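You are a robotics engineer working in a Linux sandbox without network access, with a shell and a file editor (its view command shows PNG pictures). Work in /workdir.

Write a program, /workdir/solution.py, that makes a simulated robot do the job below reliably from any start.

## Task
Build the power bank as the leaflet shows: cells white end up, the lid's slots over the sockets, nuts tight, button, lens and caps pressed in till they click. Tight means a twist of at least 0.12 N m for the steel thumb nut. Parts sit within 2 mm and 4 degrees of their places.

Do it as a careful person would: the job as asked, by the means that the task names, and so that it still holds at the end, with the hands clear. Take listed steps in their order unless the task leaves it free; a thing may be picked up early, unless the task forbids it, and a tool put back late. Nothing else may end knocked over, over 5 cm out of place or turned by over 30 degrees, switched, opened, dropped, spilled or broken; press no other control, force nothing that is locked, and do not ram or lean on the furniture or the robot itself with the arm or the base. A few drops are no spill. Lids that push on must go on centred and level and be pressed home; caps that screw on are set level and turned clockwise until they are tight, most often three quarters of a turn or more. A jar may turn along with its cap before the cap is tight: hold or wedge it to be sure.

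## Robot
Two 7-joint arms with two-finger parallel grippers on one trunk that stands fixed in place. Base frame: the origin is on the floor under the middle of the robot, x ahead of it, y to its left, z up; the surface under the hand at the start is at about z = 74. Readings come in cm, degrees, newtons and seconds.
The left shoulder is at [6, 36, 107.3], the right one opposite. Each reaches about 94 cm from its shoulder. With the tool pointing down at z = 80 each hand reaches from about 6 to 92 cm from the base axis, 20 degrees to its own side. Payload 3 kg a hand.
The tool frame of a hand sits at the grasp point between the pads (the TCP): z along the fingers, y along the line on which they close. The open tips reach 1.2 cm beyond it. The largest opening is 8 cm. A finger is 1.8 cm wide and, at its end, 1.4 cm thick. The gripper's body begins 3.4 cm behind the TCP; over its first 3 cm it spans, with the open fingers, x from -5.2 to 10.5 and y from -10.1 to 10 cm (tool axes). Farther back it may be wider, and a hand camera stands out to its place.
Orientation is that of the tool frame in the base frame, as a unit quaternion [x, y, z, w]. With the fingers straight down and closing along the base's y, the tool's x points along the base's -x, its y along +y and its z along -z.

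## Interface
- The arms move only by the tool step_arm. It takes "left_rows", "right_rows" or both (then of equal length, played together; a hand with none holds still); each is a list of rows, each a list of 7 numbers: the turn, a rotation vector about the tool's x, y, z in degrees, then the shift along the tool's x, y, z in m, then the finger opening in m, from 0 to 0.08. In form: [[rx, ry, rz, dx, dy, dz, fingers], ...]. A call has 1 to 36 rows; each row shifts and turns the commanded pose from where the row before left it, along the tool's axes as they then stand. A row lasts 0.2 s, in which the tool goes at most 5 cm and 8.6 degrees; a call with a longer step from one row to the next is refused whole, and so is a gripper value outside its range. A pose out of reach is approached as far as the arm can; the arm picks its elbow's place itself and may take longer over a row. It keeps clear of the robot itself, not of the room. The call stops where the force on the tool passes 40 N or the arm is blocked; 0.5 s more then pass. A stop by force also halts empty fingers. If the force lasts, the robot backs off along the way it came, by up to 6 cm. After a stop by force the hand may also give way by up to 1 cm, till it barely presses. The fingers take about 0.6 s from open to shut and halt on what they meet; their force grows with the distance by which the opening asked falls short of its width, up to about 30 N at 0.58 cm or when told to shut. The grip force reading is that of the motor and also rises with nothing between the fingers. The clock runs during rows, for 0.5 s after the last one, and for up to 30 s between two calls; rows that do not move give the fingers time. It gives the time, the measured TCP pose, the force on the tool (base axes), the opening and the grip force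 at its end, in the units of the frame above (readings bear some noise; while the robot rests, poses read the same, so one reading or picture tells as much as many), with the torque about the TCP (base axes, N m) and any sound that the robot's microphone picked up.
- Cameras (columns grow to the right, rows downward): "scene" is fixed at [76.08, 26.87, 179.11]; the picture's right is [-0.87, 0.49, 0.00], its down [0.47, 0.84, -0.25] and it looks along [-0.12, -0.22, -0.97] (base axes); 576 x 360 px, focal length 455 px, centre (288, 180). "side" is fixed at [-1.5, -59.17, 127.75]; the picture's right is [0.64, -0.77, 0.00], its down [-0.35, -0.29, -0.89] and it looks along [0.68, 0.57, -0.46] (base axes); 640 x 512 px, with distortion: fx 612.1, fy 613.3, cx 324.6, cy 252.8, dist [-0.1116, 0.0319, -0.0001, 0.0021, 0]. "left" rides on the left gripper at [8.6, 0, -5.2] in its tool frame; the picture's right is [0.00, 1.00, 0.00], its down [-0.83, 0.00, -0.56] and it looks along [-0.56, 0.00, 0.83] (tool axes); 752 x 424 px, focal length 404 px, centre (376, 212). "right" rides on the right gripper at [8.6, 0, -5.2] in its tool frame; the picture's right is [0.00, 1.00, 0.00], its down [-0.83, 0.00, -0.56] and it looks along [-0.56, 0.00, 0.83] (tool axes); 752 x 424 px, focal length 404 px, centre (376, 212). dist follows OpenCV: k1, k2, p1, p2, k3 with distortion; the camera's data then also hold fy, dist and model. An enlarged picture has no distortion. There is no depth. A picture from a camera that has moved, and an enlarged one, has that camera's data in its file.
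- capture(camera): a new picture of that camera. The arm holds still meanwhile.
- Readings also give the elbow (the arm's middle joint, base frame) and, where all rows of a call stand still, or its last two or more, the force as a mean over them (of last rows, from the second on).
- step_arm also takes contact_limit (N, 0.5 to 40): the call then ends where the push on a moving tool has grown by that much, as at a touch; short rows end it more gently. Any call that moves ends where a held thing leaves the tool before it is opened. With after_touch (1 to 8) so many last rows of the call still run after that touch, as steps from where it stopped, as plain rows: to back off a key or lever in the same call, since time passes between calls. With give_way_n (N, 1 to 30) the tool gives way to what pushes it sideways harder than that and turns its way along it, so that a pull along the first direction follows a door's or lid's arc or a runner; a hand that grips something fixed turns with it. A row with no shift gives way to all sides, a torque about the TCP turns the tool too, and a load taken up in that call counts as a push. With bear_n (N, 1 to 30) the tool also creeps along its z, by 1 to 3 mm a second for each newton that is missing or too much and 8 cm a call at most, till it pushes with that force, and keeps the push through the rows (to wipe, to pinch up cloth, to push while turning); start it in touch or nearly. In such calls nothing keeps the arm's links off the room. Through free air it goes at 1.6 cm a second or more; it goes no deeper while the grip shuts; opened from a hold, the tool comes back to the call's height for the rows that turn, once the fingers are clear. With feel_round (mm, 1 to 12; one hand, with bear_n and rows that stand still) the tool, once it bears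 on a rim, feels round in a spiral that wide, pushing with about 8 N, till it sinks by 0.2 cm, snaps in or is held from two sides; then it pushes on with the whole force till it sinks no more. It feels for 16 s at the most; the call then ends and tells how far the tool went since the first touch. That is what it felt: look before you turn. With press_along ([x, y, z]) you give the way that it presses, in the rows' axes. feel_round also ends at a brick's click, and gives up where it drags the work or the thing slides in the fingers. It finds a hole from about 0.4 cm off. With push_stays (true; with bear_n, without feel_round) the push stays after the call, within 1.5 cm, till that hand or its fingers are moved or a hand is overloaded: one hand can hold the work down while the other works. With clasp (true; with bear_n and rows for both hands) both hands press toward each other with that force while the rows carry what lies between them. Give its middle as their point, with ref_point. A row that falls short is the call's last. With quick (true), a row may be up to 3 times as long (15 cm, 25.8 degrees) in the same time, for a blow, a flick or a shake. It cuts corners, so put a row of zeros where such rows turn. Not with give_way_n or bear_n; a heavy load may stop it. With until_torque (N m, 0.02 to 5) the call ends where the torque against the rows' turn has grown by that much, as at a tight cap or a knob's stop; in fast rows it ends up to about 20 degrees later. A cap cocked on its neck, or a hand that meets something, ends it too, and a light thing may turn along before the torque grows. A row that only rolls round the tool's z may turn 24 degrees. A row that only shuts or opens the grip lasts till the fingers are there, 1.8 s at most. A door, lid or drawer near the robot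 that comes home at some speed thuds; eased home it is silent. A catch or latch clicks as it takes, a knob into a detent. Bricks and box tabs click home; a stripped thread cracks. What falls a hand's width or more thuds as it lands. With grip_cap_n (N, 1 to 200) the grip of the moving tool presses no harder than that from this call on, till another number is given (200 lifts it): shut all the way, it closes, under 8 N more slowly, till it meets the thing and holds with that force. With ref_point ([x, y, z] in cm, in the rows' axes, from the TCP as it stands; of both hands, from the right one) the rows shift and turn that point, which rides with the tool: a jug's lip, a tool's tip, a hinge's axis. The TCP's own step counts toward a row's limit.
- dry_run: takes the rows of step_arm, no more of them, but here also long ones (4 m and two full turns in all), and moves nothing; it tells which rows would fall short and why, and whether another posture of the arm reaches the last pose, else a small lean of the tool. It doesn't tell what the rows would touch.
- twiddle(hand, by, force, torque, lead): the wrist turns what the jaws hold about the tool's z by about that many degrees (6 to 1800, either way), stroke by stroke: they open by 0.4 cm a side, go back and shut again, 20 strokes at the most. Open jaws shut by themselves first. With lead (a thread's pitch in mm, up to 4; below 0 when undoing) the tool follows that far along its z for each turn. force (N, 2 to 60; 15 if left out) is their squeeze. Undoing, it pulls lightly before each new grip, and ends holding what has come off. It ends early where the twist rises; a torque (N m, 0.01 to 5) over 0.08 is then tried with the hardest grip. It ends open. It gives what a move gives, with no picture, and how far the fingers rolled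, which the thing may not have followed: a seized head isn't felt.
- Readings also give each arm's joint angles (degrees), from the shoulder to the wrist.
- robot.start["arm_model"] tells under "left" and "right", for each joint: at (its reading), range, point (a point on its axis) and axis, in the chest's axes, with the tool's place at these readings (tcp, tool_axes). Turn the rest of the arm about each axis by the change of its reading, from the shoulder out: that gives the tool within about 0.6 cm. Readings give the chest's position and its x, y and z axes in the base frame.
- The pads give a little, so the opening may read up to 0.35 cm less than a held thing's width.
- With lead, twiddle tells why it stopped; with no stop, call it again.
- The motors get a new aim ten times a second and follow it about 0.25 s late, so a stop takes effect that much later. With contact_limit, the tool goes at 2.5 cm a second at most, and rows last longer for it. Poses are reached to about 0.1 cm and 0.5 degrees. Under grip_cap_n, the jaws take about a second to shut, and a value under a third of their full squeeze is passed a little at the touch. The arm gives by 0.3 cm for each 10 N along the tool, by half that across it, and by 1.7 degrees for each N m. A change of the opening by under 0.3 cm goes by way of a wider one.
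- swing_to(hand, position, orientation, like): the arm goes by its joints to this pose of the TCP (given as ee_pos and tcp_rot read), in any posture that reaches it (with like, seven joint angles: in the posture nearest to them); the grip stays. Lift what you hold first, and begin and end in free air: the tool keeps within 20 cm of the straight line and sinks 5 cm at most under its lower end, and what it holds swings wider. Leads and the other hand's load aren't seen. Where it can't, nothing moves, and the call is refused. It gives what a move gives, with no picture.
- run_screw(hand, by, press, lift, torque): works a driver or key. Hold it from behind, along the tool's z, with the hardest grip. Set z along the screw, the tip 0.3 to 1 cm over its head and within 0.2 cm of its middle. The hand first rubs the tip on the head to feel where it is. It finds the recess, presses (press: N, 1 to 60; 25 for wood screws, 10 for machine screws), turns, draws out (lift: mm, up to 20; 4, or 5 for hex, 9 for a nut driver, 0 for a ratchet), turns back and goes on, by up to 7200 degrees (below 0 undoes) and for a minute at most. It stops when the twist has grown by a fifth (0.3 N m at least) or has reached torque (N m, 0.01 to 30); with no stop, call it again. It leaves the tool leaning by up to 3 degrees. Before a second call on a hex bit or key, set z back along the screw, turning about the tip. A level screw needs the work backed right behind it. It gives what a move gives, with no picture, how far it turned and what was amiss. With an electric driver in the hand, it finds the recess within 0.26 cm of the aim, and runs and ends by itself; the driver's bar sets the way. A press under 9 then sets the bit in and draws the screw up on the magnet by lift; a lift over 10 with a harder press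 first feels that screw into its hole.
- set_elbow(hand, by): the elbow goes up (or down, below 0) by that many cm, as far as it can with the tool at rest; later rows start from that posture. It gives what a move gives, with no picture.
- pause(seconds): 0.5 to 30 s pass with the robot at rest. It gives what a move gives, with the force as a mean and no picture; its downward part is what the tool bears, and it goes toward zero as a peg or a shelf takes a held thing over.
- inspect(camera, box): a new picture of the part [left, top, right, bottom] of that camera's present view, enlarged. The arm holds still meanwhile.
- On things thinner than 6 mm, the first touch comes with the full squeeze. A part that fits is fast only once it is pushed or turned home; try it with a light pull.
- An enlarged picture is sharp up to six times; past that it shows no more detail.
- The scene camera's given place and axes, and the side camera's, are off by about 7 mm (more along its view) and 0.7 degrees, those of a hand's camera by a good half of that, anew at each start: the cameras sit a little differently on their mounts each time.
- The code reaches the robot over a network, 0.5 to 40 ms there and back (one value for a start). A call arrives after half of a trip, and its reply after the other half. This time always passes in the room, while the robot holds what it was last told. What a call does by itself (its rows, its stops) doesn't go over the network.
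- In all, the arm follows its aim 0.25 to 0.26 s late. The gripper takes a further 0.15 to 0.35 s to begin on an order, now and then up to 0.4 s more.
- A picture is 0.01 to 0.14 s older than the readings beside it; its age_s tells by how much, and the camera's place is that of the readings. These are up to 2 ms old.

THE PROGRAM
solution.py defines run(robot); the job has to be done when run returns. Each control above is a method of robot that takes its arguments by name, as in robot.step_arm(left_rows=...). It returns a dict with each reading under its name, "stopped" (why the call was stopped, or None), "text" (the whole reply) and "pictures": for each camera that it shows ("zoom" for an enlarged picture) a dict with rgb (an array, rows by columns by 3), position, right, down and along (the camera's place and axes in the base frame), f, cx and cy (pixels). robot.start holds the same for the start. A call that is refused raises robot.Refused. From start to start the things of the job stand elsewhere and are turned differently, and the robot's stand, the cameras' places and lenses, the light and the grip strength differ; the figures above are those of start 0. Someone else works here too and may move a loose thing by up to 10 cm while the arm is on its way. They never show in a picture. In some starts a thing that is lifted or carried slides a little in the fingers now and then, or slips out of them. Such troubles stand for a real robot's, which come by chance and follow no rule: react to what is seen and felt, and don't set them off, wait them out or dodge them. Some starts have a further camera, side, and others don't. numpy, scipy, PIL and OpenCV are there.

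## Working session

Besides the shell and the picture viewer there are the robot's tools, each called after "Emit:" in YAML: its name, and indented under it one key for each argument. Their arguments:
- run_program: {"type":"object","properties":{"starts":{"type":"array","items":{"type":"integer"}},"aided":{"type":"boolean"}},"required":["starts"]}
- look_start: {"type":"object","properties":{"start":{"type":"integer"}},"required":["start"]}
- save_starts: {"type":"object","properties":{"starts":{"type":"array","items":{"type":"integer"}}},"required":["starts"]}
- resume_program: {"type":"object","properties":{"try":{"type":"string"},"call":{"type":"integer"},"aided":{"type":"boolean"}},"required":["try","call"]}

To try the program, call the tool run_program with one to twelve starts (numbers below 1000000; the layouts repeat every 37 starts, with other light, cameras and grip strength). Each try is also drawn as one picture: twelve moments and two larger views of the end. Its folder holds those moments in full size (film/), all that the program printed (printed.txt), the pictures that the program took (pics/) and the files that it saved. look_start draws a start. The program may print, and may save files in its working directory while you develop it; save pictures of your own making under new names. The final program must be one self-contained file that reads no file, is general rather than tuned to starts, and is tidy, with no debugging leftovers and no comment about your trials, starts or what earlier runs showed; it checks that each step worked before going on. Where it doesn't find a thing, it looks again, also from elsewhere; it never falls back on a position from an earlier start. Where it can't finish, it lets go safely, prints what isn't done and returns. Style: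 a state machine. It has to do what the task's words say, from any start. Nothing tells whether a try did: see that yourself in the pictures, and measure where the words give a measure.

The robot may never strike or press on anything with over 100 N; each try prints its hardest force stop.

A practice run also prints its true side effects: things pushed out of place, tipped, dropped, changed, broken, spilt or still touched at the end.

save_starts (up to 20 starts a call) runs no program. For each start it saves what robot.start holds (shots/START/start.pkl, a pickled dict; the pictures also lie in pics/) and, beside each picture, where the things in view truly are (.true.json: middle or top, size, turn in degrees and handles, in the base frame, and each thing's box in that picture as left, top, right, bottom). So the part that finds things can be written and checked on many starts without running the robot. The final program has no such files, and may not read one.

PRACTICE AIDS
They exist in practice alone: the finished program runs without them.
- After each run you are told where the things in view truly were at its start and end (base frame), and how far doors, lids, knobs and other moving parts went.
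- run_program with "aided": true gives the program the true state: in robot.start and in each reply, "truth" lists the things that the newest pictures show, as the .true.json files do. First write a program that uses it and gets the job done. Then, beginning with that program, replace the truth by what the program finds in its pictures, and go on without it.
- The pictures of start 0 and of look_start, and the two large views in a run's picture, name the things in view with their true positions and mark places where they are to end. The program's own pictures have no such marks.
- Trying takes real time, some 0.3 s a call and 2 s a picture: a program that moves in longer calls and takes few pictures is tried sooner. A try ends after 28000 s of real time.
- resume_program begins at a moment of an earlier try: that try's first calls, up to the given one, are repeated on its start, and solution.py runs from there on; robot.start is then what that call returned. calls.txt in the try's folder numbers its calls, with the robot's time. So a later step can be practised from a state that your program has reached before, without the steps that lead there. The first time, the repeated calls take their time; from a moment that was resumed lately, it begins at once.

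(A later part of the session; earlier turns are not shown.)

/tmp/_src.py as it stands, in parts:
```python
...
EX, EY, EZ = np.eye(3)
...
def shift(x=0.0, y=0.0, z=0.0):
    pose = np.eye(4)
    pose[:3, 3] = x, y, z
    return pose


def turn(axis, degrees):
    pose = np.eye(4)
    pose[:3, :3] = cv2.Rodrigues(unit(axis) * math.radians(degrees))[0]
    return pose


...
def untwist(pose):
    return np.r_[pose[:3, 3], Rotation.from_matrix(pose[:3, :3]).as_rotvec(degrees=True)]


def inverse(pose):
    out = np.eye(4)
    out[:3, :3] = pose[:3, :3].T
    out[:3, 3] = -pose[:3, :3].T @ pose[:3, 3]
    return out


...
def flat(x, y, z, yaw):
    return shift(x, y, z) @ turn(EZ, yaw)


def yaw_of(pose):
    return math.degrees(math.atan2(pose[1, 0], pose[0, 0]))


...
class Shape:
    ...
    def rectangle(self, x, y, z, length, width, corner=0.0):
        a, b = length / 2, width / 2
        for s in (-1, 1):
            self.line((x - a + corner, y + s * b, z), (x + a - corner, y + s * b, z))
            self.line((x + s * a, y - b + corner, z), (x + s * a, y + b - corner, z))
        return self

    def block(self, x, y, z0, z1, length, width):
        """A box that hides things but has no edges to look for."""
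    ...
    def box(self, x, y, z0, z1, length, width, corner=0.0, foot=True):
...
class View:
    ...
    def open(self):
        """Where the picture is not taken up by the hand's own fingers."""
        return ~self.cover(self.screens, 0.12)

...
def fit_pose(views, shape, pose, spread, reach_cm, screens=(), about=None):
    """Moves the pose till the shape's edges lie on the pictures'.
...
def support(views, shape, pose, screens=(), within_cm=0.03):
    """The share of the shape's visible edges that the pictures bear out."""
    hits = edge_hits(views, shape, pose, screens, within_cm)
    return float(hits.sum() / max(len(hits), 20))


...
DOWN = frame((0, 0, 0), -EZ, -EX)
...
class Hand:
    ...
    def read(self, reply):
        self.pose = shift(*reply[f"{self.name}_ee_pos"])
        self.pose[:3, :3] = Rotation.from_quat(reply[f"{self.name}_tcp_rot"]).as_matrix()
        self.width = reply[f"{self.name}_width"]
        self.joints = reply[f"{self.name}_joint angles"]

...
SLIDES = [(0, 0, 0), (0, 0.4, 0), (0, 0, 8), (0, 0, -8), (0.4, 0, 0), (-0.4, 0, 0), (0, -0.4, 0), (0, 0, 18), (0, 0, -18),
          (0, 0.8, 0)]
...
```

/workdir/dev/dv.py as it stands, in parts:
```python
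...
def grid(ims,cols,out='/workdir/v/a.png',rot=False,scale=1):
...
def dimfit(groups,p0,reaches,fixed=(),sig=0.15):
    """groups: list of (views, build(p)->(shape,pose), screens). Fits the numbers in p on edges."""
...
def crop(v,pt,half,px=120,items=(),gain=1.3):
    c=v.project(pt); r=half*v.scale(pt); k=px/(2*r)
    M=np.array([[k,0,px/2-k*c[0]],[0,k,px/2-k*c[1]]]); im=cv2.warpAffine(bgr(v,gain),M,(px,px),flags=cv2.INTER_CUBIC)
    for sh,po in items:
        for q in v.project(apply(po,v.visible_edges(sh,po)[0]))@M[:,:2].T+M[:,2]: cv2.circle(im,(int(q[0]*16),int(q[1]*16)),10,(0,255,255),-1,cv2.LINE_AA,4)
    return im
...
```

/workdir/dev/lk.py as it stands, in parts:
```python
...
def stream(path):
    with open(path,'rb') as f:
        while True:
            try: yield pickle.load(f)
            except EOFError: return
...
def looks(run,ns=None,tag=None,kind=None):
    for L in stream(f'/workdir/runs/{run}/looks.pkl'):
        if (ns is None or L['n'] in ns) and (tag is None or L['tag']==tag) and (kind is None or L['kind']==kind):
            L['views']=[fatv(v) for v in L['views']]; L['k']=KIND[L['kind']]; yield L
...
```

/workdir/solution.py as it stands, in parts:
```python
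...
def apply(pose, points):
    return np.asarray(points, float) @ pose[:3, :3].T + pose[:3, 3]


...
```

View /workdir/start0/pics/000_scene.png

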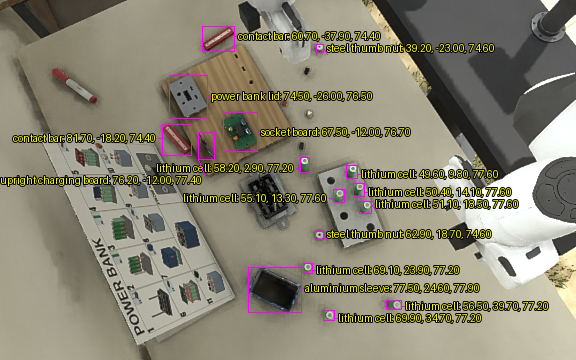

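```bash
cd /workdir; export OMP_NUM_THREADS=1; cat > dev/t20.py <<'E'
exec(open('/workdir/dev/lk.py').read())
for run in sorted(os.listdir('/workdir/runs')):
    if run[:3] not in('037','038') or not os.path.exists(f'/workdir/runs/{run}/looks.pkl'): continue
    last=None; out=[]; G=None
    for L in looks(run):
        if L['tag']=='hand':
            v=L['views'][0]; k=L['k']
            if last=='hover': G=inverse(L['before'])@v.tool
            if len(L['views'])==2: G=None
            if G is not None:
                P=v.tool@inverse(G); pads=v.tool@shift(0,0,.6)
                tight=fit_pose([v],k.shape,P,[.03,.03,.03,.7,.7,.7],.06,about=pads); s0=support([v],k.shape,tight,(),.04)
                best=(0,None)
                for dx,dz,pitch in SLIDES:
                    m=pads@shift(dx,0,dz)@turn(EY,pitch); q=fit_pose([v],k.shape,m@inverse(pads)@P,[.15,.04,.2,2,5,2],.25,about=m)
                    best=max(best,(support([v],k.shape,q,(),.04),untwist(inverse(pads)@q@inverse(P)@pads)),key=lambda p:p[0])
                out.append(f"{k.name[:4]}#{L['n']} {s0:.2f}/{best[0]:.2f}"+(f" {best[1][[0,2,4]].round(2)}" if best[0]>s0+.08 else ''))
        last=L['tag']
    print(run,' | '.join(out),flush=True)
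E
python3 dev/t20.py
```

```text
037_start201 cell#69 0.96/0.96 | cell#72 0.93/0.93 | cell#176 1.00/0.99 | cell#179 1.00/1.00 | cell#186 1.00/1.00 | cell#206 0.97/0.97 | cell#209 0.94/0.94 | cell#227 0.96/0.96 | cell#230 0.96/0.97 | cell#254 0.97/0.98 | cell#257 0.98/0.98 | cell#276 0.99/0.99 | cell#279 0.99/0.99 | cell#300 0.96/0.97 | cell#303 0.83/0.94 [0.02 0.01 0.02] | cell#306 0.97/0.97 | cell#326 0.86/0.98 [-0.05  0.06 -0.01] | cell#329 0.83/0.94 [ 0.01  0.03 -0.03] | char#352 0.79/0.85
037_start203 cell#71 1.00/1.00 | cell#74 0.59/0.62 | cell#79 1.00/1.00 | cell#101 1.00/1.00 | cell#104 0.99/1.00 | cell#127 0.98/1.00 | cell#130 1.00/1.00 | cell#155 1.00/1.00 | cell#158 1.00/1.00 | cell#178 1.00/1.00 | cell#181 1.00/1.00 | cell#205 1.00/1.00 | cell#208 1.00/1.00 | cell#226 0.97/0.99 | cell#229 0.97/0.98 | cell#232 0.99/0.99 | cell#254 0.98/0.97 | cell#257 0.77/0.95 [0.03 0.1  0.35] | char#281 0.88/0.92
037_start204 cell#70 1.00/1.00 | cell#78 1.00/1.00
037_start222 cell#70 0.99/0.99 | cell#73 0.96/0.97 | cell#94 1.00/1.00 | cell#97 0.66/0.72 | cell#117 0.98/0.98 | cell#120 0.97/0.97 | cell#146 0.99/0.99 | cell#149 0.97/0.98 | cell#173 0.98/0.99 | cell#176 0.99/0.99 | cell#194 0.99/0.99 | cell#197 1.00/1.00 | cell#218 0.92/0.92 | cell#221 0.95/0.96 | cell#224 1.00/1.00 | cell#246 0.94/0.94 | cell#249 0.91/0.93 | char#317 0.95/0.96
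037_start226 cell#69 0.98/0.99 | cell#72 0.84/0.94 [ 0.25 -0.72  3.16] | cell#79 0.97/0.97 | cell#95 0.97/0.97 | cell#98 0.48/0.77 [ 0.14 -0.84  6.69] | cell#105 0.98/0.98 | cell#111 0.98/0.99 | cell#117 0.98/0.98 | cell#120 1.00/1.00 | cell#139 0.98/0.98 | cell#142 1.00/1.00 | cell#164 1.00/1.00 | cell#167 0.98/0.98 | cell#188 0.99/0.99 | cell#191 1.00/1.00 | cell#209 1.00/1.00 | cell#212 1.00/1.00 | cell#232 0.99/0.99 | cell#235 1.00/1.00 | cell#238 1.00/1.00 | cell#254 1.00/1.00 | cell#257 1.00/1.00 | cell#260 1.00/1.00 | cell#321 1.00/1.00 | cell#324 0.99/0.99 | cell#327 0.67/0.99 [0.04 0.13 0.25] | cell#349 0.99/0.99 | cell#352 0.94/0.94 | cell#369 1.00/1.00 | cell#372 1.00/1.00 | char#482 0.89/0.90
037_start227 cell#69 1.00/1.00 | cell#72 0.96/0.96 | cell#93 0.91/1.00 [ 0.03  0.05 -1.1 ] | cell#96 0.96/0.95 | cell#116 1.00/1.00 | cell#119 1.00/0.99 | cell#182 1.00/1.00 | cell#185 0.95/0.97 | cell#212 0.97/0.98 | cell#215 0.95/0.98 | cell#230 0.97/0.98 | cell#233 0.95/0.98 | cell#249 0.52/0.99 [ 0.02  0.98 -0.05] | cell#252 0.70/0.99 [ 0.02  0.98 -0.04] | cell#267 0.97/0.98 | cell#270 0.95/0.97 | cell#285 0.97/0.97 | cell#288 0.96/0.97 | cell#304 0.97/0.99 | cell#307 0.95/0.97 | cell#323 0.98/0.97 | cell#326 0.96/0.97 | cell#341 0.97/0.99 | cell#344 0.95/0.96 | cell#360 0.97/0.92
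038_start204 cell#70 1.00/1.00 | cell#77 1.00/1.00 | cell#94 0.99/1.00 | cell#98 1.00/1.00 | cell#115 0.98/0.98 | cell#120 0.99/0.99 | cell#138 0.95/0.95 | cell#142 0.98/0.97 | cell#161 0.85/1.00 [-0.02 -0.02  0.41]
038_start206 cell#67 0.99/0.99 | cell#70 0.93/0.93 | cell#89 0.97/0.97 | cell#92 0.95/0.94 | cell#108 1.00/1.00 | cell#111 0.96/0.98 | cell#131 0.98/0.98 | cell#134 0.95/0.91 | cell#152 0.96/0.96 | cell#155 0.98/0.98 | cell#180 0.98/0.98 | cell#183 0.88/0.98 [ 0.18 -0.15 -0.22] | cell#201 1.00/1.00 | cell#204 0.99/0.99 | cell#224 0.98/0.99 | cell#227 0.89/1.00 [ 0.09 -0.14 -1.06] | cell#244 0.98/0.99 | cell#247 0.99/1.00 | cell#266 0.94/0.96 | cell#269 0.90/1.00 [ 0.   -0.05  0.06] | cell#284 0.70/0.99 [-0.09 -0.01  0.31] | cell#287 0.73/0.99 [-0.05 -0.03  0.31]
038_start208 cell#67 1.00/1.00 | cell#70 0.59/0.73 [ 0.15 -0.84  6.24] | cell#78 1.00/1.00 | cell#85 0.11/0.30 [ -0.13   0.03 -16.74] | cell#94 0.14/0.38 [ -0.13   0.04 -19.64] | cell#104 0.07/0.37 [ -0.07   0.   -19.97] | cell#112 0.07/0.38 [ -0.13   0.01 -18.78] | cell#120 0.08/0.40 [ -0.09  -0.02 -20.31] | cell#129 0.19/0.39 [ -0.12   0.05 -19.64] | cell#139 0.14/0.40 [-0.08 -0.03 -8.94] | cell#148 0.19/0.36 [-0.05 -0.03 -8.68] | cell#156 0.13/0.38 [ -0.1    0.02 -19.96] | cell#166 0.30/0.54 [-0.   -0.07 -8.36] | cell#172 0.10/0.55 [ 0.29 -0.24 -8.65] | cell#179 0.15/0.56 [ 0.25 -0.19 -7.52] | cell#186 0.13/0.56 [ 0.09 -0.09 -7.46] | cell#196 0.10/0.40 [ -0.11   0.01 -19.75] | cell#206 0.22/0.54 [ -0.13   0.12 -16.18] | cell#214 0.07/0.37 [ 0.12 -0.58 -0.46] | cell#221 0.11/0.56 [ 0.27 -0.23 -9.65] | cell#231 0.10/0.53 [  0.22  -0.21 -10.09] | cell#241 0.15/0.38 [ 0.49 -0.09  0.2 ] | cell#249 0.12/0.40 [ -0.11  -0.02 -19.84] | cell#259 0.09/0.43 [ 0.16 -0.62 -2.91] | cell#266 0.11/0.39 [ -0.12   0.04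 -21.26] | cell#276 0.13/0.52 [ 0.17 -0.14 -8.93] | cell#282 0.09/0.32 [ -0.08   0.02 -18.97] | cell#289 0.11/0.33 [ -0.08  -0.07 -19.19] | cell#298 0.11/0.34 [ -0.05  -0.01 -19.34] | cell#305 0.11/0.34 [ -0.12  -0.02 -18.08]
038_start209 cell#127 1.00/1.00 | cell#130 1.00/1.00
038_start222 cell#70 0.99/0.99 | cell#73 0.96/0.96 | cell#93 1.00/1.00 | cell#96 0.82/0.92 [ 0.2  -0.14 -0.53] | cell#118 0.99/0.99 | cell#121 0.97/0.99 | cell#143 0.99/0.99 | cell#146 0.96/1.00 | cell#169 0.98/0.98 | cell#172 1.00/1.00 | cell#195 0.98/0.98 | cell#198 1.00/1.00 | cell#218 0.97/0.98 | cell#221 0.98/0.98 | cell#243 0.83/0.92 [ 0.09 -0.06 -0.51] | cell#246 0.99/0.94 | char#271 0.90/0.91 | char#274 0.79/0.86 | char#283 0.72/0.73 | char#292 0.74/0.74 | char#303 0.81/0.79
038_start226 cell#68 0.98/0.97 | cell#71 0.74/0.93 [ 0.24 -0.62  2.85] | cell#78 0.99/0.99 | cell#97 1.00/1.00 | cell#100 0.71/0.73 | cell#118 0.99/0.99 | cell#121 1.00/1.00 | cell#143 0.99/0.99 | cell#146 0.97/0.97 | cell#166 0.99/0.99 | cell#169 1.00/0.99 | cell#186 0.99/0.99 | cell#189 1.00/1.00 | cell#207 0.98/0.98 | cell#210 0.99/0.96 | cell#232 0.99/0.99 | cell#237 0.98/0.98 | char#258 0.93/0.92 | char#261 0.74/0.73 | cont#290 0.94/0.88 | cont#293 0.94/0.93 | cont#319 1.00/1.00 | cont#322 1.00/1.00 | cont#340 0.96/0.95 | cont#343 0.89/0.86 | sock#366 0.97/0.97 | sock#369 0.94/0.94 | slee#391 0.83/0.83 | slee#394 0.77/0.76 | lid#415 0.99/0.99 | lid#418 1.00/1.00 | nut#445 0.99/0.96 | nut#507 0.89/0.80 | nut#510 0.89/0.82 | nut#542 0.97/0.96 | nut#545 0.93/0.89 | butt#576 0.90/0.99 [-0.1   0.02  3.23] | cap#633 0.64/0.97 [ 0.07 -0.11  3.01] | cap#636 0.58/0.92 [ 0.07 -0.11  3.  ] | cap#643 0.56/0.92 [ 0.07 -0.11  3.01] | cap#649 0.54/0.94 [ 0.04 -0.1   2.73] | cap#655 0.55/0.94 [ 0.08 -0.13  3.24] | cap#662 0.54/0.92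 [ 0.04 -0.1   2.77] | cap#669 0.57/0.93 [ 0.04 -0.1   2.76] | cap#679 0.55/0.94 [ 0.04 -0.1   2.76] | cap#686 0.56/0.92 [ 0.09 -0.13  3.33] | cap#696 0.55/0.93 [ 0.04 -0.09  2.75] | cap#706 0.54/0.93 [ 0.04 -0.1   2.76] | cap#712 0.55/0.93 [ 0.04 -0.1   2.76] | cap#720 0.54/0.93 [ 0.05 -0.1   2.86] | cap#729 0.55/0.93 [ 0.03 -0.09  2.71] | cap#735 0.57/0.93 [ 0.11 -0.14  3.48] | cap#742 0.55/0.92 [ 0.04 -0.09  2.73] | cap#751 0.48/0.82 [ 0.04 -0.1   2.81] | cap#757 0.56/0.92 [ 0.05 -0.11  2.93] | cap#764 0.54/0.92 [ 0.04 -0.1   2.82] | cap#770 0.55/0.93 [ 0.1  -0.14  3.43] | cap#776 0.55/0.91 [ 0.04 -0.1   2.77] | cap#782 0.55/0.92 [ 0.04 -0.1   2.77] | cap#791 0.55/0.93 [ 0.08 -0.13  3.22] | cap#801 0.54/0.93 [ 0.03 -0.09  2.69] | cap#808 0.55/0.94 [ 0.04 -0.1   2.76] | cap#814 0.58/0.93 [ 0.03 -0.09  2.72] | cap#821 0.56/0.93 [ 0.1  -0.14  3.45] | cap#829 0.55/0.93 [ 0.04 -0.09  2.74] | cap#836 0.55/0.93 [ 0.05 -0.1   2.86]
038_start227 cell#69 1.00/1.00 | cell#72 0.96/0.96 | cell#90 1.00/1.00 | cell#93 0.95/0.95 | cell#112 1.00/1.00 | cell#115 0.99/1.00 | cell#140 0.67/1.00 [-0.01 -0.06  0.05] | cell#143 0.96/0.95 | cell#161 1.00/1.00 | cell#164 0.98/1.00 | cell#187 1.00/1.00 | cell#190 1.00/1.00 | cell#211 0.97/0.96 | cell#214 0.93/0.96 | cell#233 1.00/1.00 | cell#295 0.83/0.99 [-0.18  0.02  3.89] | cell#298 0.79/0.98 [-0.21  0.15  3.47] | cell#316 1.00/1.00 | cell#319 1.00/1.00 | cell#326 1.00/1.00 | cell#402 1.00/1.00 | cell#441 0.84/0.98 [-0.06 -0.02  0.5 ] | cell#444 0.86/0.98 [-0.01 -0.05  0.49]
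```

```bash
cd /workdir; grep -h -B3 -A1 "left the\|leaves\|slip" runs/03[6-8]*/log.txt | cut -c1-230 | head -70; cat runs/038_start226/printed.txt | tail -5; ls runs/038_start226
```

```text
   #90 132s step L2 46.19,34.46,5.94 err[-0.02  0.07  0.03] F[ 0.4 -1.   0.9] w3.26 {'contact_limit': 4.0} 
   #91 134s step L1 46.19,34.46,5.94 err[-0.02  0.07  0.03] F[-0.1 -0.1  0.1] w1.78 {'grip_cap_n': 15.0} 
   #92 135s step L3 46.01,34.36,7.40 err[-0.2  -0.03 -0.01] F[ 0.3 -0.1 -0.6] w1.77  
   #93 137s step L4 46.05,34.44,10.31 err[-0.16  0.05  0.11] F[-0.5  0.2  0.2] w0.01  stopped in row 4 (left hand): the held thing left the tool; the commanded pose is now the measured one
!! SETBACK the cell didn't come along: stopped in row 4 (left hand): the held thing left the tool; the commanded pose is now the measured one
== #93 137s cpu35 recover cell(1)
--
  route None None
== #281 376s cpu36 let_go charging board(8)
   #282 380s step R17 48.04,2.13,18.21 err[0.04 0.13 0.21] F[ 0.4 -0.1 -0.4] w0.08  
   #283 384s step R36 48.15,2.02,12.19 err[0.15 0.02 8.42] F[-0.8  1.2  0. ] w0.0 {'contact_limit': 3.0} stopped in row 17 (right hand): the held thing left the tool; the commanded pose is now the measured one
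   #284 385s step R3 48.14,2.02,12.19 err[-0.01  0.    0.  ] F[-0.1 -0.2  0. ] w1.4  
--
   #271 353s step L5 40.99,2.03,6.42 err[-0.01 -0.02 -0.06] F[ 0.3 -0.1 -0.2] w3.26 {'contact_limit': 4.0} 
   #272 356s step L1 41.00,2.04,6.43 err[-0.   -0.01 -0.05] F[ 0.  -0.  -0.1] w1.77 {'grip_cap_n': 15.0} 
   #273 357s step L3 40.96,2.05,7.88 err[-0.04 -0.   -0.1 ] F[-0.5  0.3  0.3] w1.85  
   #274 358s step L4 40.98,2.00,10.21 err[-0.02 -0.05 -0.27] F[-0.7  0.4  0.7] w0.0  stopped in row 4 (left hand): the held thing left the tool; the commanded pose is now the measured one
!! SETBACK the cell didn't come along: stopped in row 4 (left hand): the held thing left the tool; the commanded pose is now the measured one
== #274 358s cpu37 recover cell(6)
--
== #445 639s cpu47 plan nut(14)
  route ('+z', array([69.  ,  8.8 , 84.27])) seatLt0y-75o3.20^0.00c0.1
== #446 639s cpu47 seat nut(14)
   #447 644s step L20 68.73,8.12,13.75 err[-0.27 -0.65  0.73] F[ 1.2  0.9 -1.1] w0.0 q42,39,-22,93,18,52,-62  heard: thud | stopped in row 19 (left hand): the held thing left the tool; the commanded pose is now the measured one
!! SETBACK the left hand was stopped on its way: stopped in row 19 (left hand): the held thing left the tool; the commanded pose is now the measured one
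== #447 644s cpu47 recover nut(14)
--
== #233 325s cpu37 plan cell(5)
  route ('+z', array([ 77.35, -13.16,  78.43])) seatRt1y-15o3.22^0.00c0.6
== #234 325s cpu37 seat cell(5)
   #235 327s step R20 63.29,-7.86,18.26 err[-14.08   5.32   8.27] F[ 0.6 -0.7 -1.2] w0.01 q72,38,-52,105,36,56,-31  heard: thud | stopped in row 10 (right hand): the held thing left the tool; the commanded pose is now the measured
!! SETBACK the right hand was stopped on its way: stopped in row 10 (right hand): the held thing left the tool; the commanded pose is now the measured one
== #235 327s cpu37 recover cell(5)
--
   #346 469s step L2 87.22,8.87,6.19 err[0.04 0.05 0.06] F[ 0.1  0.1 -0.5] w3.28 q26,74,-15,47,18,39,-2 {'contact_limit': 4.0} 
   #347 471s step L1 87.21,8.88,6.18 err[0.03 0.06 0.05] F[ 0.   0.1 -0.1] w1.76 q26,74,-15,47,18,39,-2 {'grip_cap_n': 15.0} 
   #348 472s step L3 87.17,8.81,7.66 err[-0.01 -0.01  0.03] F[-0.8 -0.3 -0.5] w1.74 q27,72,-15,49,18,39,-3  
   #349 474s step L4 87.14,8.89,10.22 err[-0.04  0.07  0.02] F[ 0.1 -0.1  0. ] w0.01 q27,68,-16,52,18,40,-3  stopped in row 4 (left hand): the held thing left the tool; the commanded pose is now the measured one
!! SETBACK the cell didn't come along: stopped in row 4 (left hand): the held thing left the tool; the commanded pose is now the measured one
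== #349 474s cpu60 recover cell(6)
Stopped because the cap doesn't get to its place. Not put in: 2 x cap.
1438s calls 847 cpu 78 MB 360; #447 the left hand was stopped on its way: stopped in row 19 (left hand): the held thing left the tool; the commanded pose is now the measured one; #612 there is no way to get the lens to its place; #845 the cap doesn't get to its place
calls.txt
film
film.png
log.txt
looks.pkl
out.pkl
pics
printed.txt
solution.py
states.pkl
```

```bash
cd /workdir; grep -h "heard" runs/03[5-8]*/log.txt runs/0[12]*/printed.txt 2>/dev/null | grep -o "heard[^|]*" | sort | uniq -c; dev/lg 038_start226 596 660 | cut -c1-200
```

```text
      1 heard: snap 
      3 heard: thud 
== #596 1162s cpu67 seat button(16)
 #597 1168s step L29 70.69,6.22,12.77 err[-0.03 0.01 -0.01] F[0.3 -0.2 0.3] w1.24 q164,-62,-122,83,-55,67,-25 
 look#598 hand button score 0.97 moved [-0.03 0.11 0.05 6.08 1.92 -0.03]
 #599 1170s step L5 70.62,6.30,11.66 err[-0.07 0. -0.02] F[0. 0. 0.1] w1.24 q159,-63,-120,88,-56,58,-25 cl4.0 
 #600 1171s step L2 70.77,6.35,11.66 err[0.08 0.05 -0.02] F[-0.4 0.6 0.9] w1.24 q159,-63,-120,88,-56,58,-25 cl4.0 
 #601 1172s step L2 70.71,6.25,11.64 err[0.02 -0.05 -0.04] F[0.7 -0.1 0.4] w1.24 q160,-63,-120,88,-56,58,-25 cl4.0 
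 #602 1173s step L6 70.72,6.36,11.03 err[0.03 0.06 0.07] F[-0.4 0.7 -0.5] w1.24 q160,-63,-121,88,-56,58,-25 cl4.0 @row 6: TOUCH
 #603 1175s step L3 70.72,6.36,11.02 err[0. 0. -0.01] F[-0.2 0.4 0. ] w2.76 q160,-64,-121,88,-56,58,-25 
 #604 1176s step L2 70.72,6.35,12.01 err[0. -0.01 -0.02] F[0.6 0.4 0.8] w2.76 q159,-63,-120,88,-56,59,-25 
 #605 1177s step L4 70.69,6.34,15.01 err[-0.03 -0.02 -0.02] F[-0. 0.2 0. ] w2.76 q158,-61,-118,88,-54,61,-25 
== #605 1177s cpu67 press button(16)
 #606 1178s step L3 70.67,6.30,15.11 err[-0.05 0.04 -0.05] F[-0.2 0.6 0.3] w2.76 q162,-62,-118,83,-56,69,-39 
 #607 1180s step L1 70.67,6.27,15.11 err[-0.05 0.01 -0.05] F[-0.1 -0.3 -0. ] w0.0 q162,-62,-118,83,-56,69,-39 {'grip_cap_n': 20} 
 #608 1181s step L5 70.68,6.24,12.50 err[-0.04 -0.02 -0.06] F[0.1 0. -0.1] w0.0 q163,-64,-119,83,-57,68,-39 
 #609 1185s step L23 70.70,6.23,11.72 err[-0.02 -0.03 0.86] F[-0.7 0. 0.7] w0.0 q163,-64,-120,83,-58,67,-39 cl6 @row 15: TOUCH
 #610 1188s step L12 70.73,6.24,11.63 err[0.01 -0.02 0.77] F[-1. -0.5 1.5] w0.0 q163,-64,-120,83,-58,67,-38 cl14 heard: snap | @row 12: TOUCH
 #611 1189s step L5 70.69,6.23,15.65 err[-0.03 -0.03 -0.01] F[-0.2 0.1 -0.2] w3.98 q162,-62,-117,83,-56,70,-39 
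== #611 1189s cpu67 check button(16)
 look#612 place button score 0.93 moved [0. -0.03 -0.07 0.06 0.21 0. ]
== #612 1189s cpu67 choose lens(17)
== #612 1189s cpu67 plan lens(17)
 route None None
!! SETBACK there is no way to get the lens to its place
== #612 1189s cpu68 choose cap(18)
== #612 1189s cpu68 examine cap(18)
 #613 1194s step L16 41.83,39.97,33.72 err[-0.17 -0.03 -0.28] F[-1. 0.6 0.1] w3.98 q52,-54,-49,148,-39,77,27 
 #614 1198s step R15 40.07,-14.81,15.49 err[-0.04 0.01 -0.19] F[0.2 0.4 -0.4] w7.96 q-81,15,108,155,-27,32,-37 
 #616 1202s step R16 35.55,-9.95,15.48 err[-0.02 0.04 -0.2 ] F[0. -0. 0.] w7.96 q-91,10,129,157,-16,30,55 
 look#617 examine cap score 0.96 moved [0.02 0. 0.13 0.18 -0.25 -1.11]
== #617 1202s cpu70 choose cap(18)
== #617 1202s cpu70 examine cap(18)
 #618 1209s step R21 46.15,-46.95,18.69 err[-0.1 -0.09 -0.21] F[0. -0.2 0.2] w7.96 q-133,22,98,157,-94,5,-44 
 #620 1214s step R23 50.75,-38.08,15.52 err[-0.07 -0.08 -0.16] F[0. -0.2 -0.2] w7.96 q-83,7,78,147,-12,32,28 
 look#621 examine cap score 0.91 moved [-0.04 0.05 0.18 -0.17 -0.2 -0.58]
== #621 1214s cpu72 choose cap(18)
== #621 1214s cpu72 plan cap(18)
 route ('+z', ([40.27, -10.13, 74.75])) pickRt0y63o2.37^0.00c0.1 > seatRt0y89o1.87^0.00c0.8
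== #622 1214s cpu73 pick cap(18)
 #623 1223s step R15 40.23,-10.14,9.97 err[-0.04 -0. -0.23] F[0.6 0.6 -0.8] w3.05 q-29,18,60,149,-38,26,1 
 look#624 hover cap score 0.70 moved [-0.02 0.01 -0. 0. 0.01 -0.26]
 #625 1224s step R3 40.21,-10.13,9.97 err[-0.03 -0. -0.23] F[-0.2 -0.2 0.1] w2.32 q-29,18,60,149,-37,25,1 
 #626 1225s step R2 40.21,-10.15,10.16 err[-0.03 -0.02 -0.04] F[0.6 0.2 -0.1] w2.32 q-30,18,60,149,-37,26,0 
 #627 1229s step R16 40.34,-10.13,2.41 err[0.1 -0. 0.01] F[-0.5 1.3 -0.1] w2.32 q-10,30,37,144,-59,20,17 cl4.0 
 #628 1230s step R5 40.36,-10.14,1.85 err[0.12 -0.01 -0.05] F[0.1 0.1 -0.2] w2.32 q-9,31,35,143,-60,20,18 cl4.0 
 #629 1231s step R2 40.30,-10.08,1.92 err[0.06 0.05 0.02] F[-0.1 -0.2 0. ] w2.32 q-9,31,36,143,-60,20,18 cl4.0 
 #630 1233s step R1 40.30,-10.07,1.92 err[0.06 0.06 0.02] F[0. 0.2 0.1] w0.95 q-9,31,36,143,-60,20,18 {'grip_cap_n': 15.0} 
 #631 1234s step R3 40.30,-10.11,3.36 err[0.06 0.02 -0.04] F[-0.4 0.4 0.9] w0.95 q-12,28,39,144,-56,21,15 
 #632 1236s step R6 40.30,-10.02,10.27 err[0.06 0.11 0.07] F[0.2 0. 0.6] w0.95 q-29,17,60,149,-36,26,0 
 look#633 hand cap score 0.89 moved [-0.08 -0.11 0.11 -2.35 1.98 1.18]
== #633 1236s cpu73 plan cap(18)
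 route ('+z', ([67.32, 6.31, 83.85])) seatRt4y88o1.87^0.08c1.1
== #634 1236s cpu73 seat cap(18)
 #635 1240s step R16 67.33,6.39,12.91 err[0.01 -0.04 0.19] F[-0. 0.2 -0.3] w0.95 q2,58,46,77,-42,59,-34 
 look#636 hand cap score 0.80 moved [-0. -0.02 0.02 -0.11 0.1 0.23]
 #637 1242s step R5 67.35,6.33,11.88 err[0.03 -0.11 0.23] F[0.4 -0.2 0.1] w0.95 q3,59,46,77,-42,58,-34 cl4.0 
 #638 1242s step R2 67.33,6.47,11.64 err[0.01 0.03 -0.01] F[-0.6 -0.2 -0.1] w0.95 q3,59,45,76,-42,58,-34 cl4.0 
 #639 1244s step R6 67.35,6.43,11.35 err[0.03 -0.01 0.36] F[0.1 -0.8 -0.3] w0.95 q3,60,45,76,-42,58,-34 cl4.0 @row 5: TOUCH
 #640 1245s step R4 67.28,6.47,12.18 err[-0.07 0.04 -0.02] F[0.1 -0.2 -0.1] w0.95 q3,59,46,77,-42,59,-34 
== #640 1245s cpu73 plan cap(18)
 route ('+z', ([67.32, 6.31, 83.85])) seatRt4y88o1.87^0.09c1.2
== #641 1245s cpu73 seat cap(18)
 #642 1246s step R3 67.28,6.47,12.17 err[-0.07 0.04 -0.03] F[0. -0.1 -0. ] w0.95 q3,59,46,77,-42,59,-34 
 look#643 hand cap score 0.87 moved [-0.01 -0.13 0.06 -0.99 0.23 0.23]
 #644 1248s step R4 67.32,6.55,11.58 err[-0. 0.01 -0.01] F[-0. -0. 0.4] w0.95 q3,59,45,77,-42,57,-34 cl4.0 
 #645 1249s step R6 67.31,6.56,11.40 err[-0.01 0.02 0.42] F[0. -0.3 -0.5] w0.95 q3,59,45,77,-42,57,-34 cl4.0 @row 4: TOUCH
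 #646 1250s step R4 67.32,6.55,12.16 err[0.01 -0.01 0.02] F[0.2 0.1 -0.2] w0.95 q3,59,46,77,-42,58,-34 
== #646 1250s cpu73 plan cap(18)
 route ('+z', ([67.32, 6.31, 83.85])) seatRt5y88o1.87^0.14c1.3
== #647 1250s cpu73 seat cap(18)
 #648 1252s step R3 67.32,6.55,12.15 err[0.01 -0.01 0.01] F[-0.3 -0.2 -0.1] w0.95 q3,59,46,77,-42,58,-34 
 look#649 hand cap score 0.82 moved [-0. -0.08 0.04 -0.6 -0.12 -0.18]
 #650 1253s step R4 67.41,6.64,11.55 err[-0.01 0.04 -0.01] F[0.1 -0.1 0.3] w0.95 q2,60,46,77,-42,57,-34 cl4.0 
 #651 1254s step R6 67.44,6.66,11.41 err[0.02 0.06 0.47] F[0.1 -0.6 0. ] w0.95 q3,60,45,77,-42,57,-34 cl4.0 @row 4: TOUCH
 #652 1256s step R4 67.42,6.66,12.11 err[-0.02 0. 0. ] F[0.2 -0.1 -0.2] w0.95 q2,59,46,77,-41,57,-35 
== #652 1256s cpu73 plan cap(18)
 route ('+z', ([67.32, 6.31, 83.85])) seatRt5y88o1.87^0.14c1.3
== #653 1256s cpu73 seat cap(18)
 #654 1257s step R3 67.41,6.66,12.10 err[-0.03 0. -0.01] F[-0.3 -0. -0. ] w0.95 q2,59,46,77,-41,57,-35 
 look#655 hand cap score 0.84 moved [-0. -0.03 0.02 -0.28 -0.27 -0.14]
 #656 1258s step R4 67.25,6.52,11.52 err[0.01 -0.11 -0.02] F[-0.1 0.2 0.1] w0.95 q2,59,45,78,-42,56,-34 cl4.0 
 #657 1259s step R2 67.22,6.65,11.50 err[-0.02 0.02 -0.04] F[-0.4 -0.3 -0.4] w0.95 q2,59,45,78,-42,57,-34 cl4.0 
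 #658 1260s step R5 67.22,6.66,11.41 err[-0.02 0.03 0.38] F[0.7 0.2 1.3] w0.95 q2,59,45,78,-42,56,-34 cl4.0 @row 3: TOUCH
 #659 1262s step R4 67.23,6.67,12.10 err[0.01 0.01 0.01] F[-0.2 0.1 -0.2] w0.95 q2,59,46,78,-41,57,-34 
== #659 1262s cpu73 plan cap(18)
 route ('+z', ([67.32, 6.31, 83.85])) seatRt6y88o1.87^0.24c1.6
== #660 1262s cpu73 seat cap(18)
```

```bash
cd /workdir; export OMP_NUM_THREADS=1; python3 dev/lk.py 038_start226:617,621,633,636
```

```text
(no output)
```

View /workdir/v/a.png

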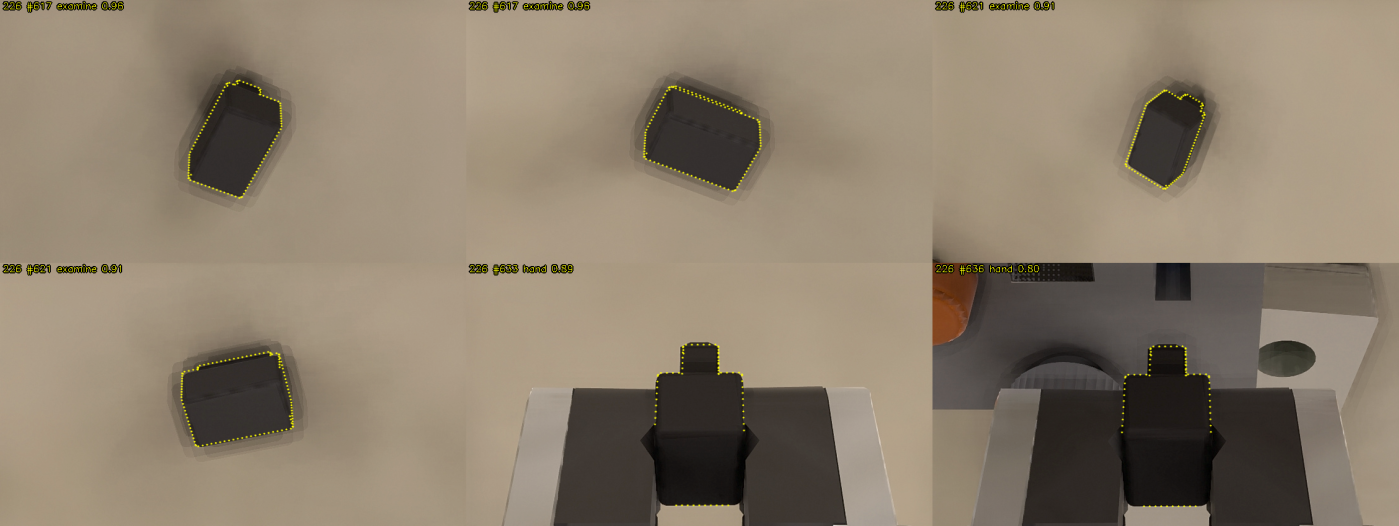

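```bash
cd /workdir; export OMP_NUM_THREADS=1; cat > dev/t21.py <<'E'
exec(open('/workdir/dev/lk.py').read())
ims=[]
for L in looks('038_start226',[633,617,621]):
    for v in L['views']:
        P=L['after']; ims.append(crop(v,apply(P,(0,0,.35)),1.1,460,gain=2.0))
# other caps in the surveys that lie on their side or inverted
for run in sorted(os.listdir('/workdir/runs')):
    if os.path.exists(f'/workdir/runs/{run}/looks.pkl'):
        print(run,[(L['n'],L['tag']) for L in stream(f'/workdir/runs/{run}/looks.pkl') if L['kind']=='cap' and L['tag']=='examine'])
grid(ims,3)
E
python3 dev/t21.py; grep -l "cap" runs/0*/solution.py | wc -l; ls runs | tr '\n' ' ' | cut -c1-1500
```

```text
037_start201 []
037_start203 []
037_start204 []
037_start222 []
037_start226 []
037_start227 []
038_start204 []
038_start206 []
038_start208 []
038_start209 []
038_start222 []
038_start226 [(617, 'examine'), (621, 'examine')]
038_start227 []
81
004_start0 005_start0 006_start0 007_start0 008_start37 008_start38 008_start39 008_start40 009_start0 010_start0 011_start37 011_start39 012_start39 013_start0 014_start0 015_start0 016_start0 017_start0 017_start111 017_start148 017_start37 017_start74 018_start0 018_start74 019_start0 020_start0 021_start0 022_start0 023_start0 024_start0 025_start0 026_start0 027_start0 028_start185 028_start186 029_start185 030_start185 031_start0 032_start185 032_start186 032_start187 032_start188 032_start189 032_start190 032_start191 032_start192 032_start193 032_start194 032_start195 032_start196 033_start191 033_start199 033_start200 033_start202 033_start205 033_start207 034_start197 034_start198 034_start201 034_start203 034_start204 034_start206 034_start208 034_start209 034_start210 034_start211 035_start191 036_start191 037_start201 037_start203 037_start204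 037_start222 037_start226 037_start227 038_start204 038_start206 038_start208 038_start209 038_start222 038_start226 038_start227 
```

View /workdir/v/a.png

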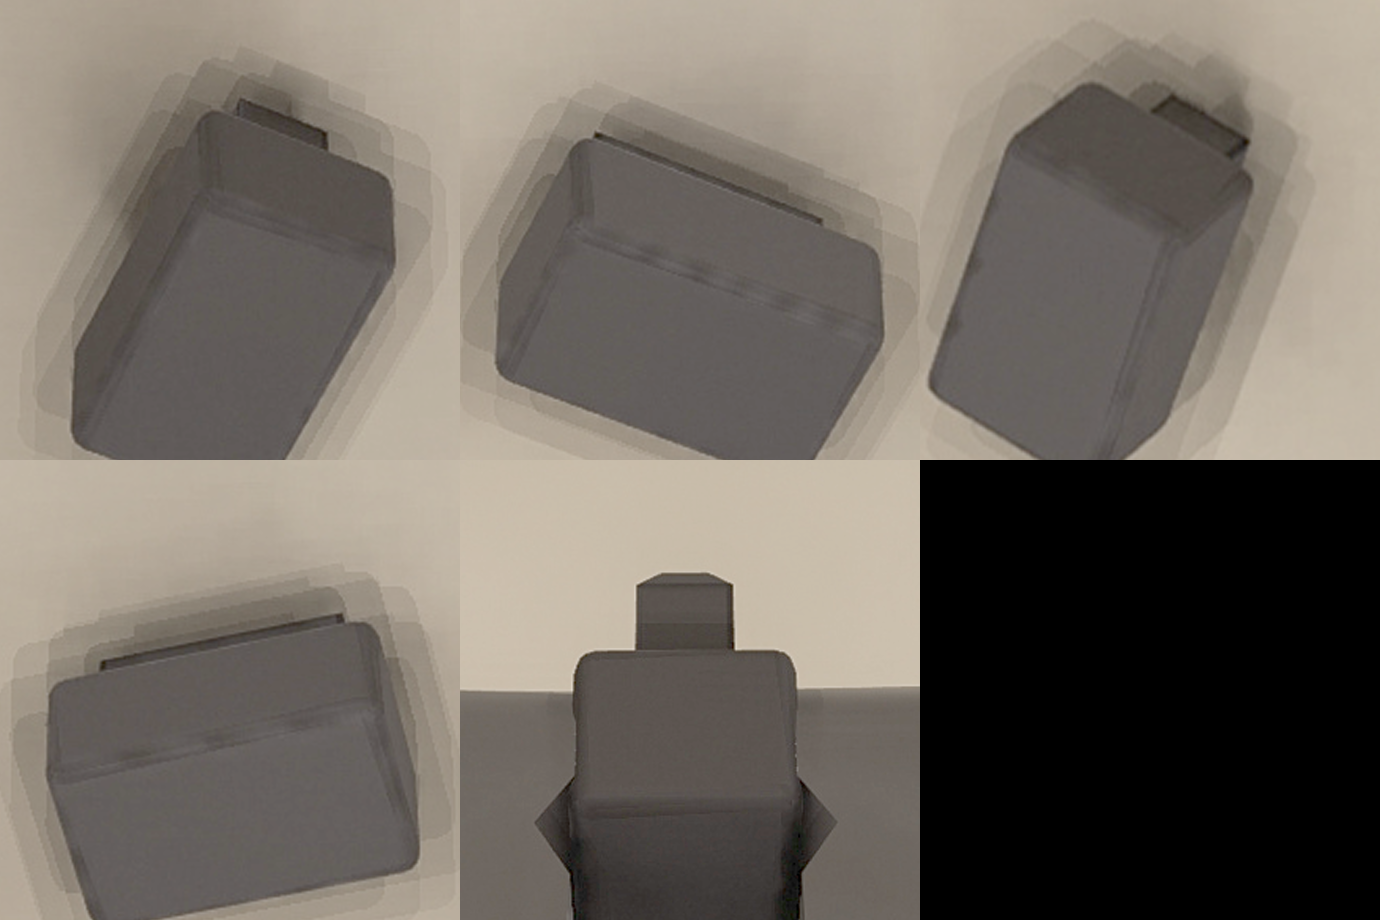

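```bash
cd /workdir; export OMP_NUM_THREADS=1; cat > dev/t21.py <<'E'
exec(open('/workdir/dev/lk.py').read())
Ls={L['n']:L for L in looks('038_start226',[633,636,617,621])}
def cap(p):
    s=Shape(0.07,outline_only=True)
    s.spacing=0.07
    s=s.box(0,0,p['zh'],p['zt'],p['L'],p['W']).box(0,0,p['zs'],p['zh'],p['l'],p['w']).rectangle(0,0,0,p['l']-.2,p['w']-.2).block(0,0,0,p['zs'],p['l']-.2,p['w']-.2)
    return s
p0=dict(zh=.63,zt=1.36,L=1.57,W=.955,zs=.16,l=1.205,w=.425)
groups=[]
for i,n in enumerate((617,621)):
    P=Ls[n]['after']; p0.update({f'x{i}':P[0,3],f'y{i}':P[1,3],f'yaw{i}':yaw_of(P)})
    groups.append((Ls[n]['views'],lambda p,i=i:(cap(p),flat(p[f'x{i}'],p[f'y{i}'],74,p[f'yaw{i}'])),()))
v=Ls[633]['views'][0]; G=inverse(v.tool)@Ls[633]['before']; print(untwist(inverse(G)@DOWN), inverse(G)[:3,3])
p0.update(x5=0.,y5=0.)
groups.append(([v],lambda p:(cap(p),v.tool@shift(p['x5'],p['y5'],0)@G),()))
p=dimfit(groups,p0,[.12,.08,.05,.04,.03,.03])
ims=[crop(vv,apply(b(p)[1],(0,0,.6)),1.2,460,[b(p)],gain=2.0) for vs,b,_ in groups for vv in vs]; grid(ims,3)
E
python3 dev/t21.py
```

```text
[ 0.076 -0.     1.939 -0.    -0.467 -0.   ] [ 0.076 -0.     1.939]
median px [0.23, 0.53, 1.17, 0.4, 0.29]
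{'zh': 0.637, 'zt': 1.365, 'L': 1.547, 'W': 0.957, 'zs': 0.165, 'l': 1.21, 'w': 0.462, 'x0': np.float64(40.27), 'y0': np.float64(-10.135), 'yaw0': 63.37, 'x1': np.float64(55.164), 'y1': np.float64(-39.599), 'yaw1': 81.986, 'x5': -0.109, 'y5': -0.012}
```

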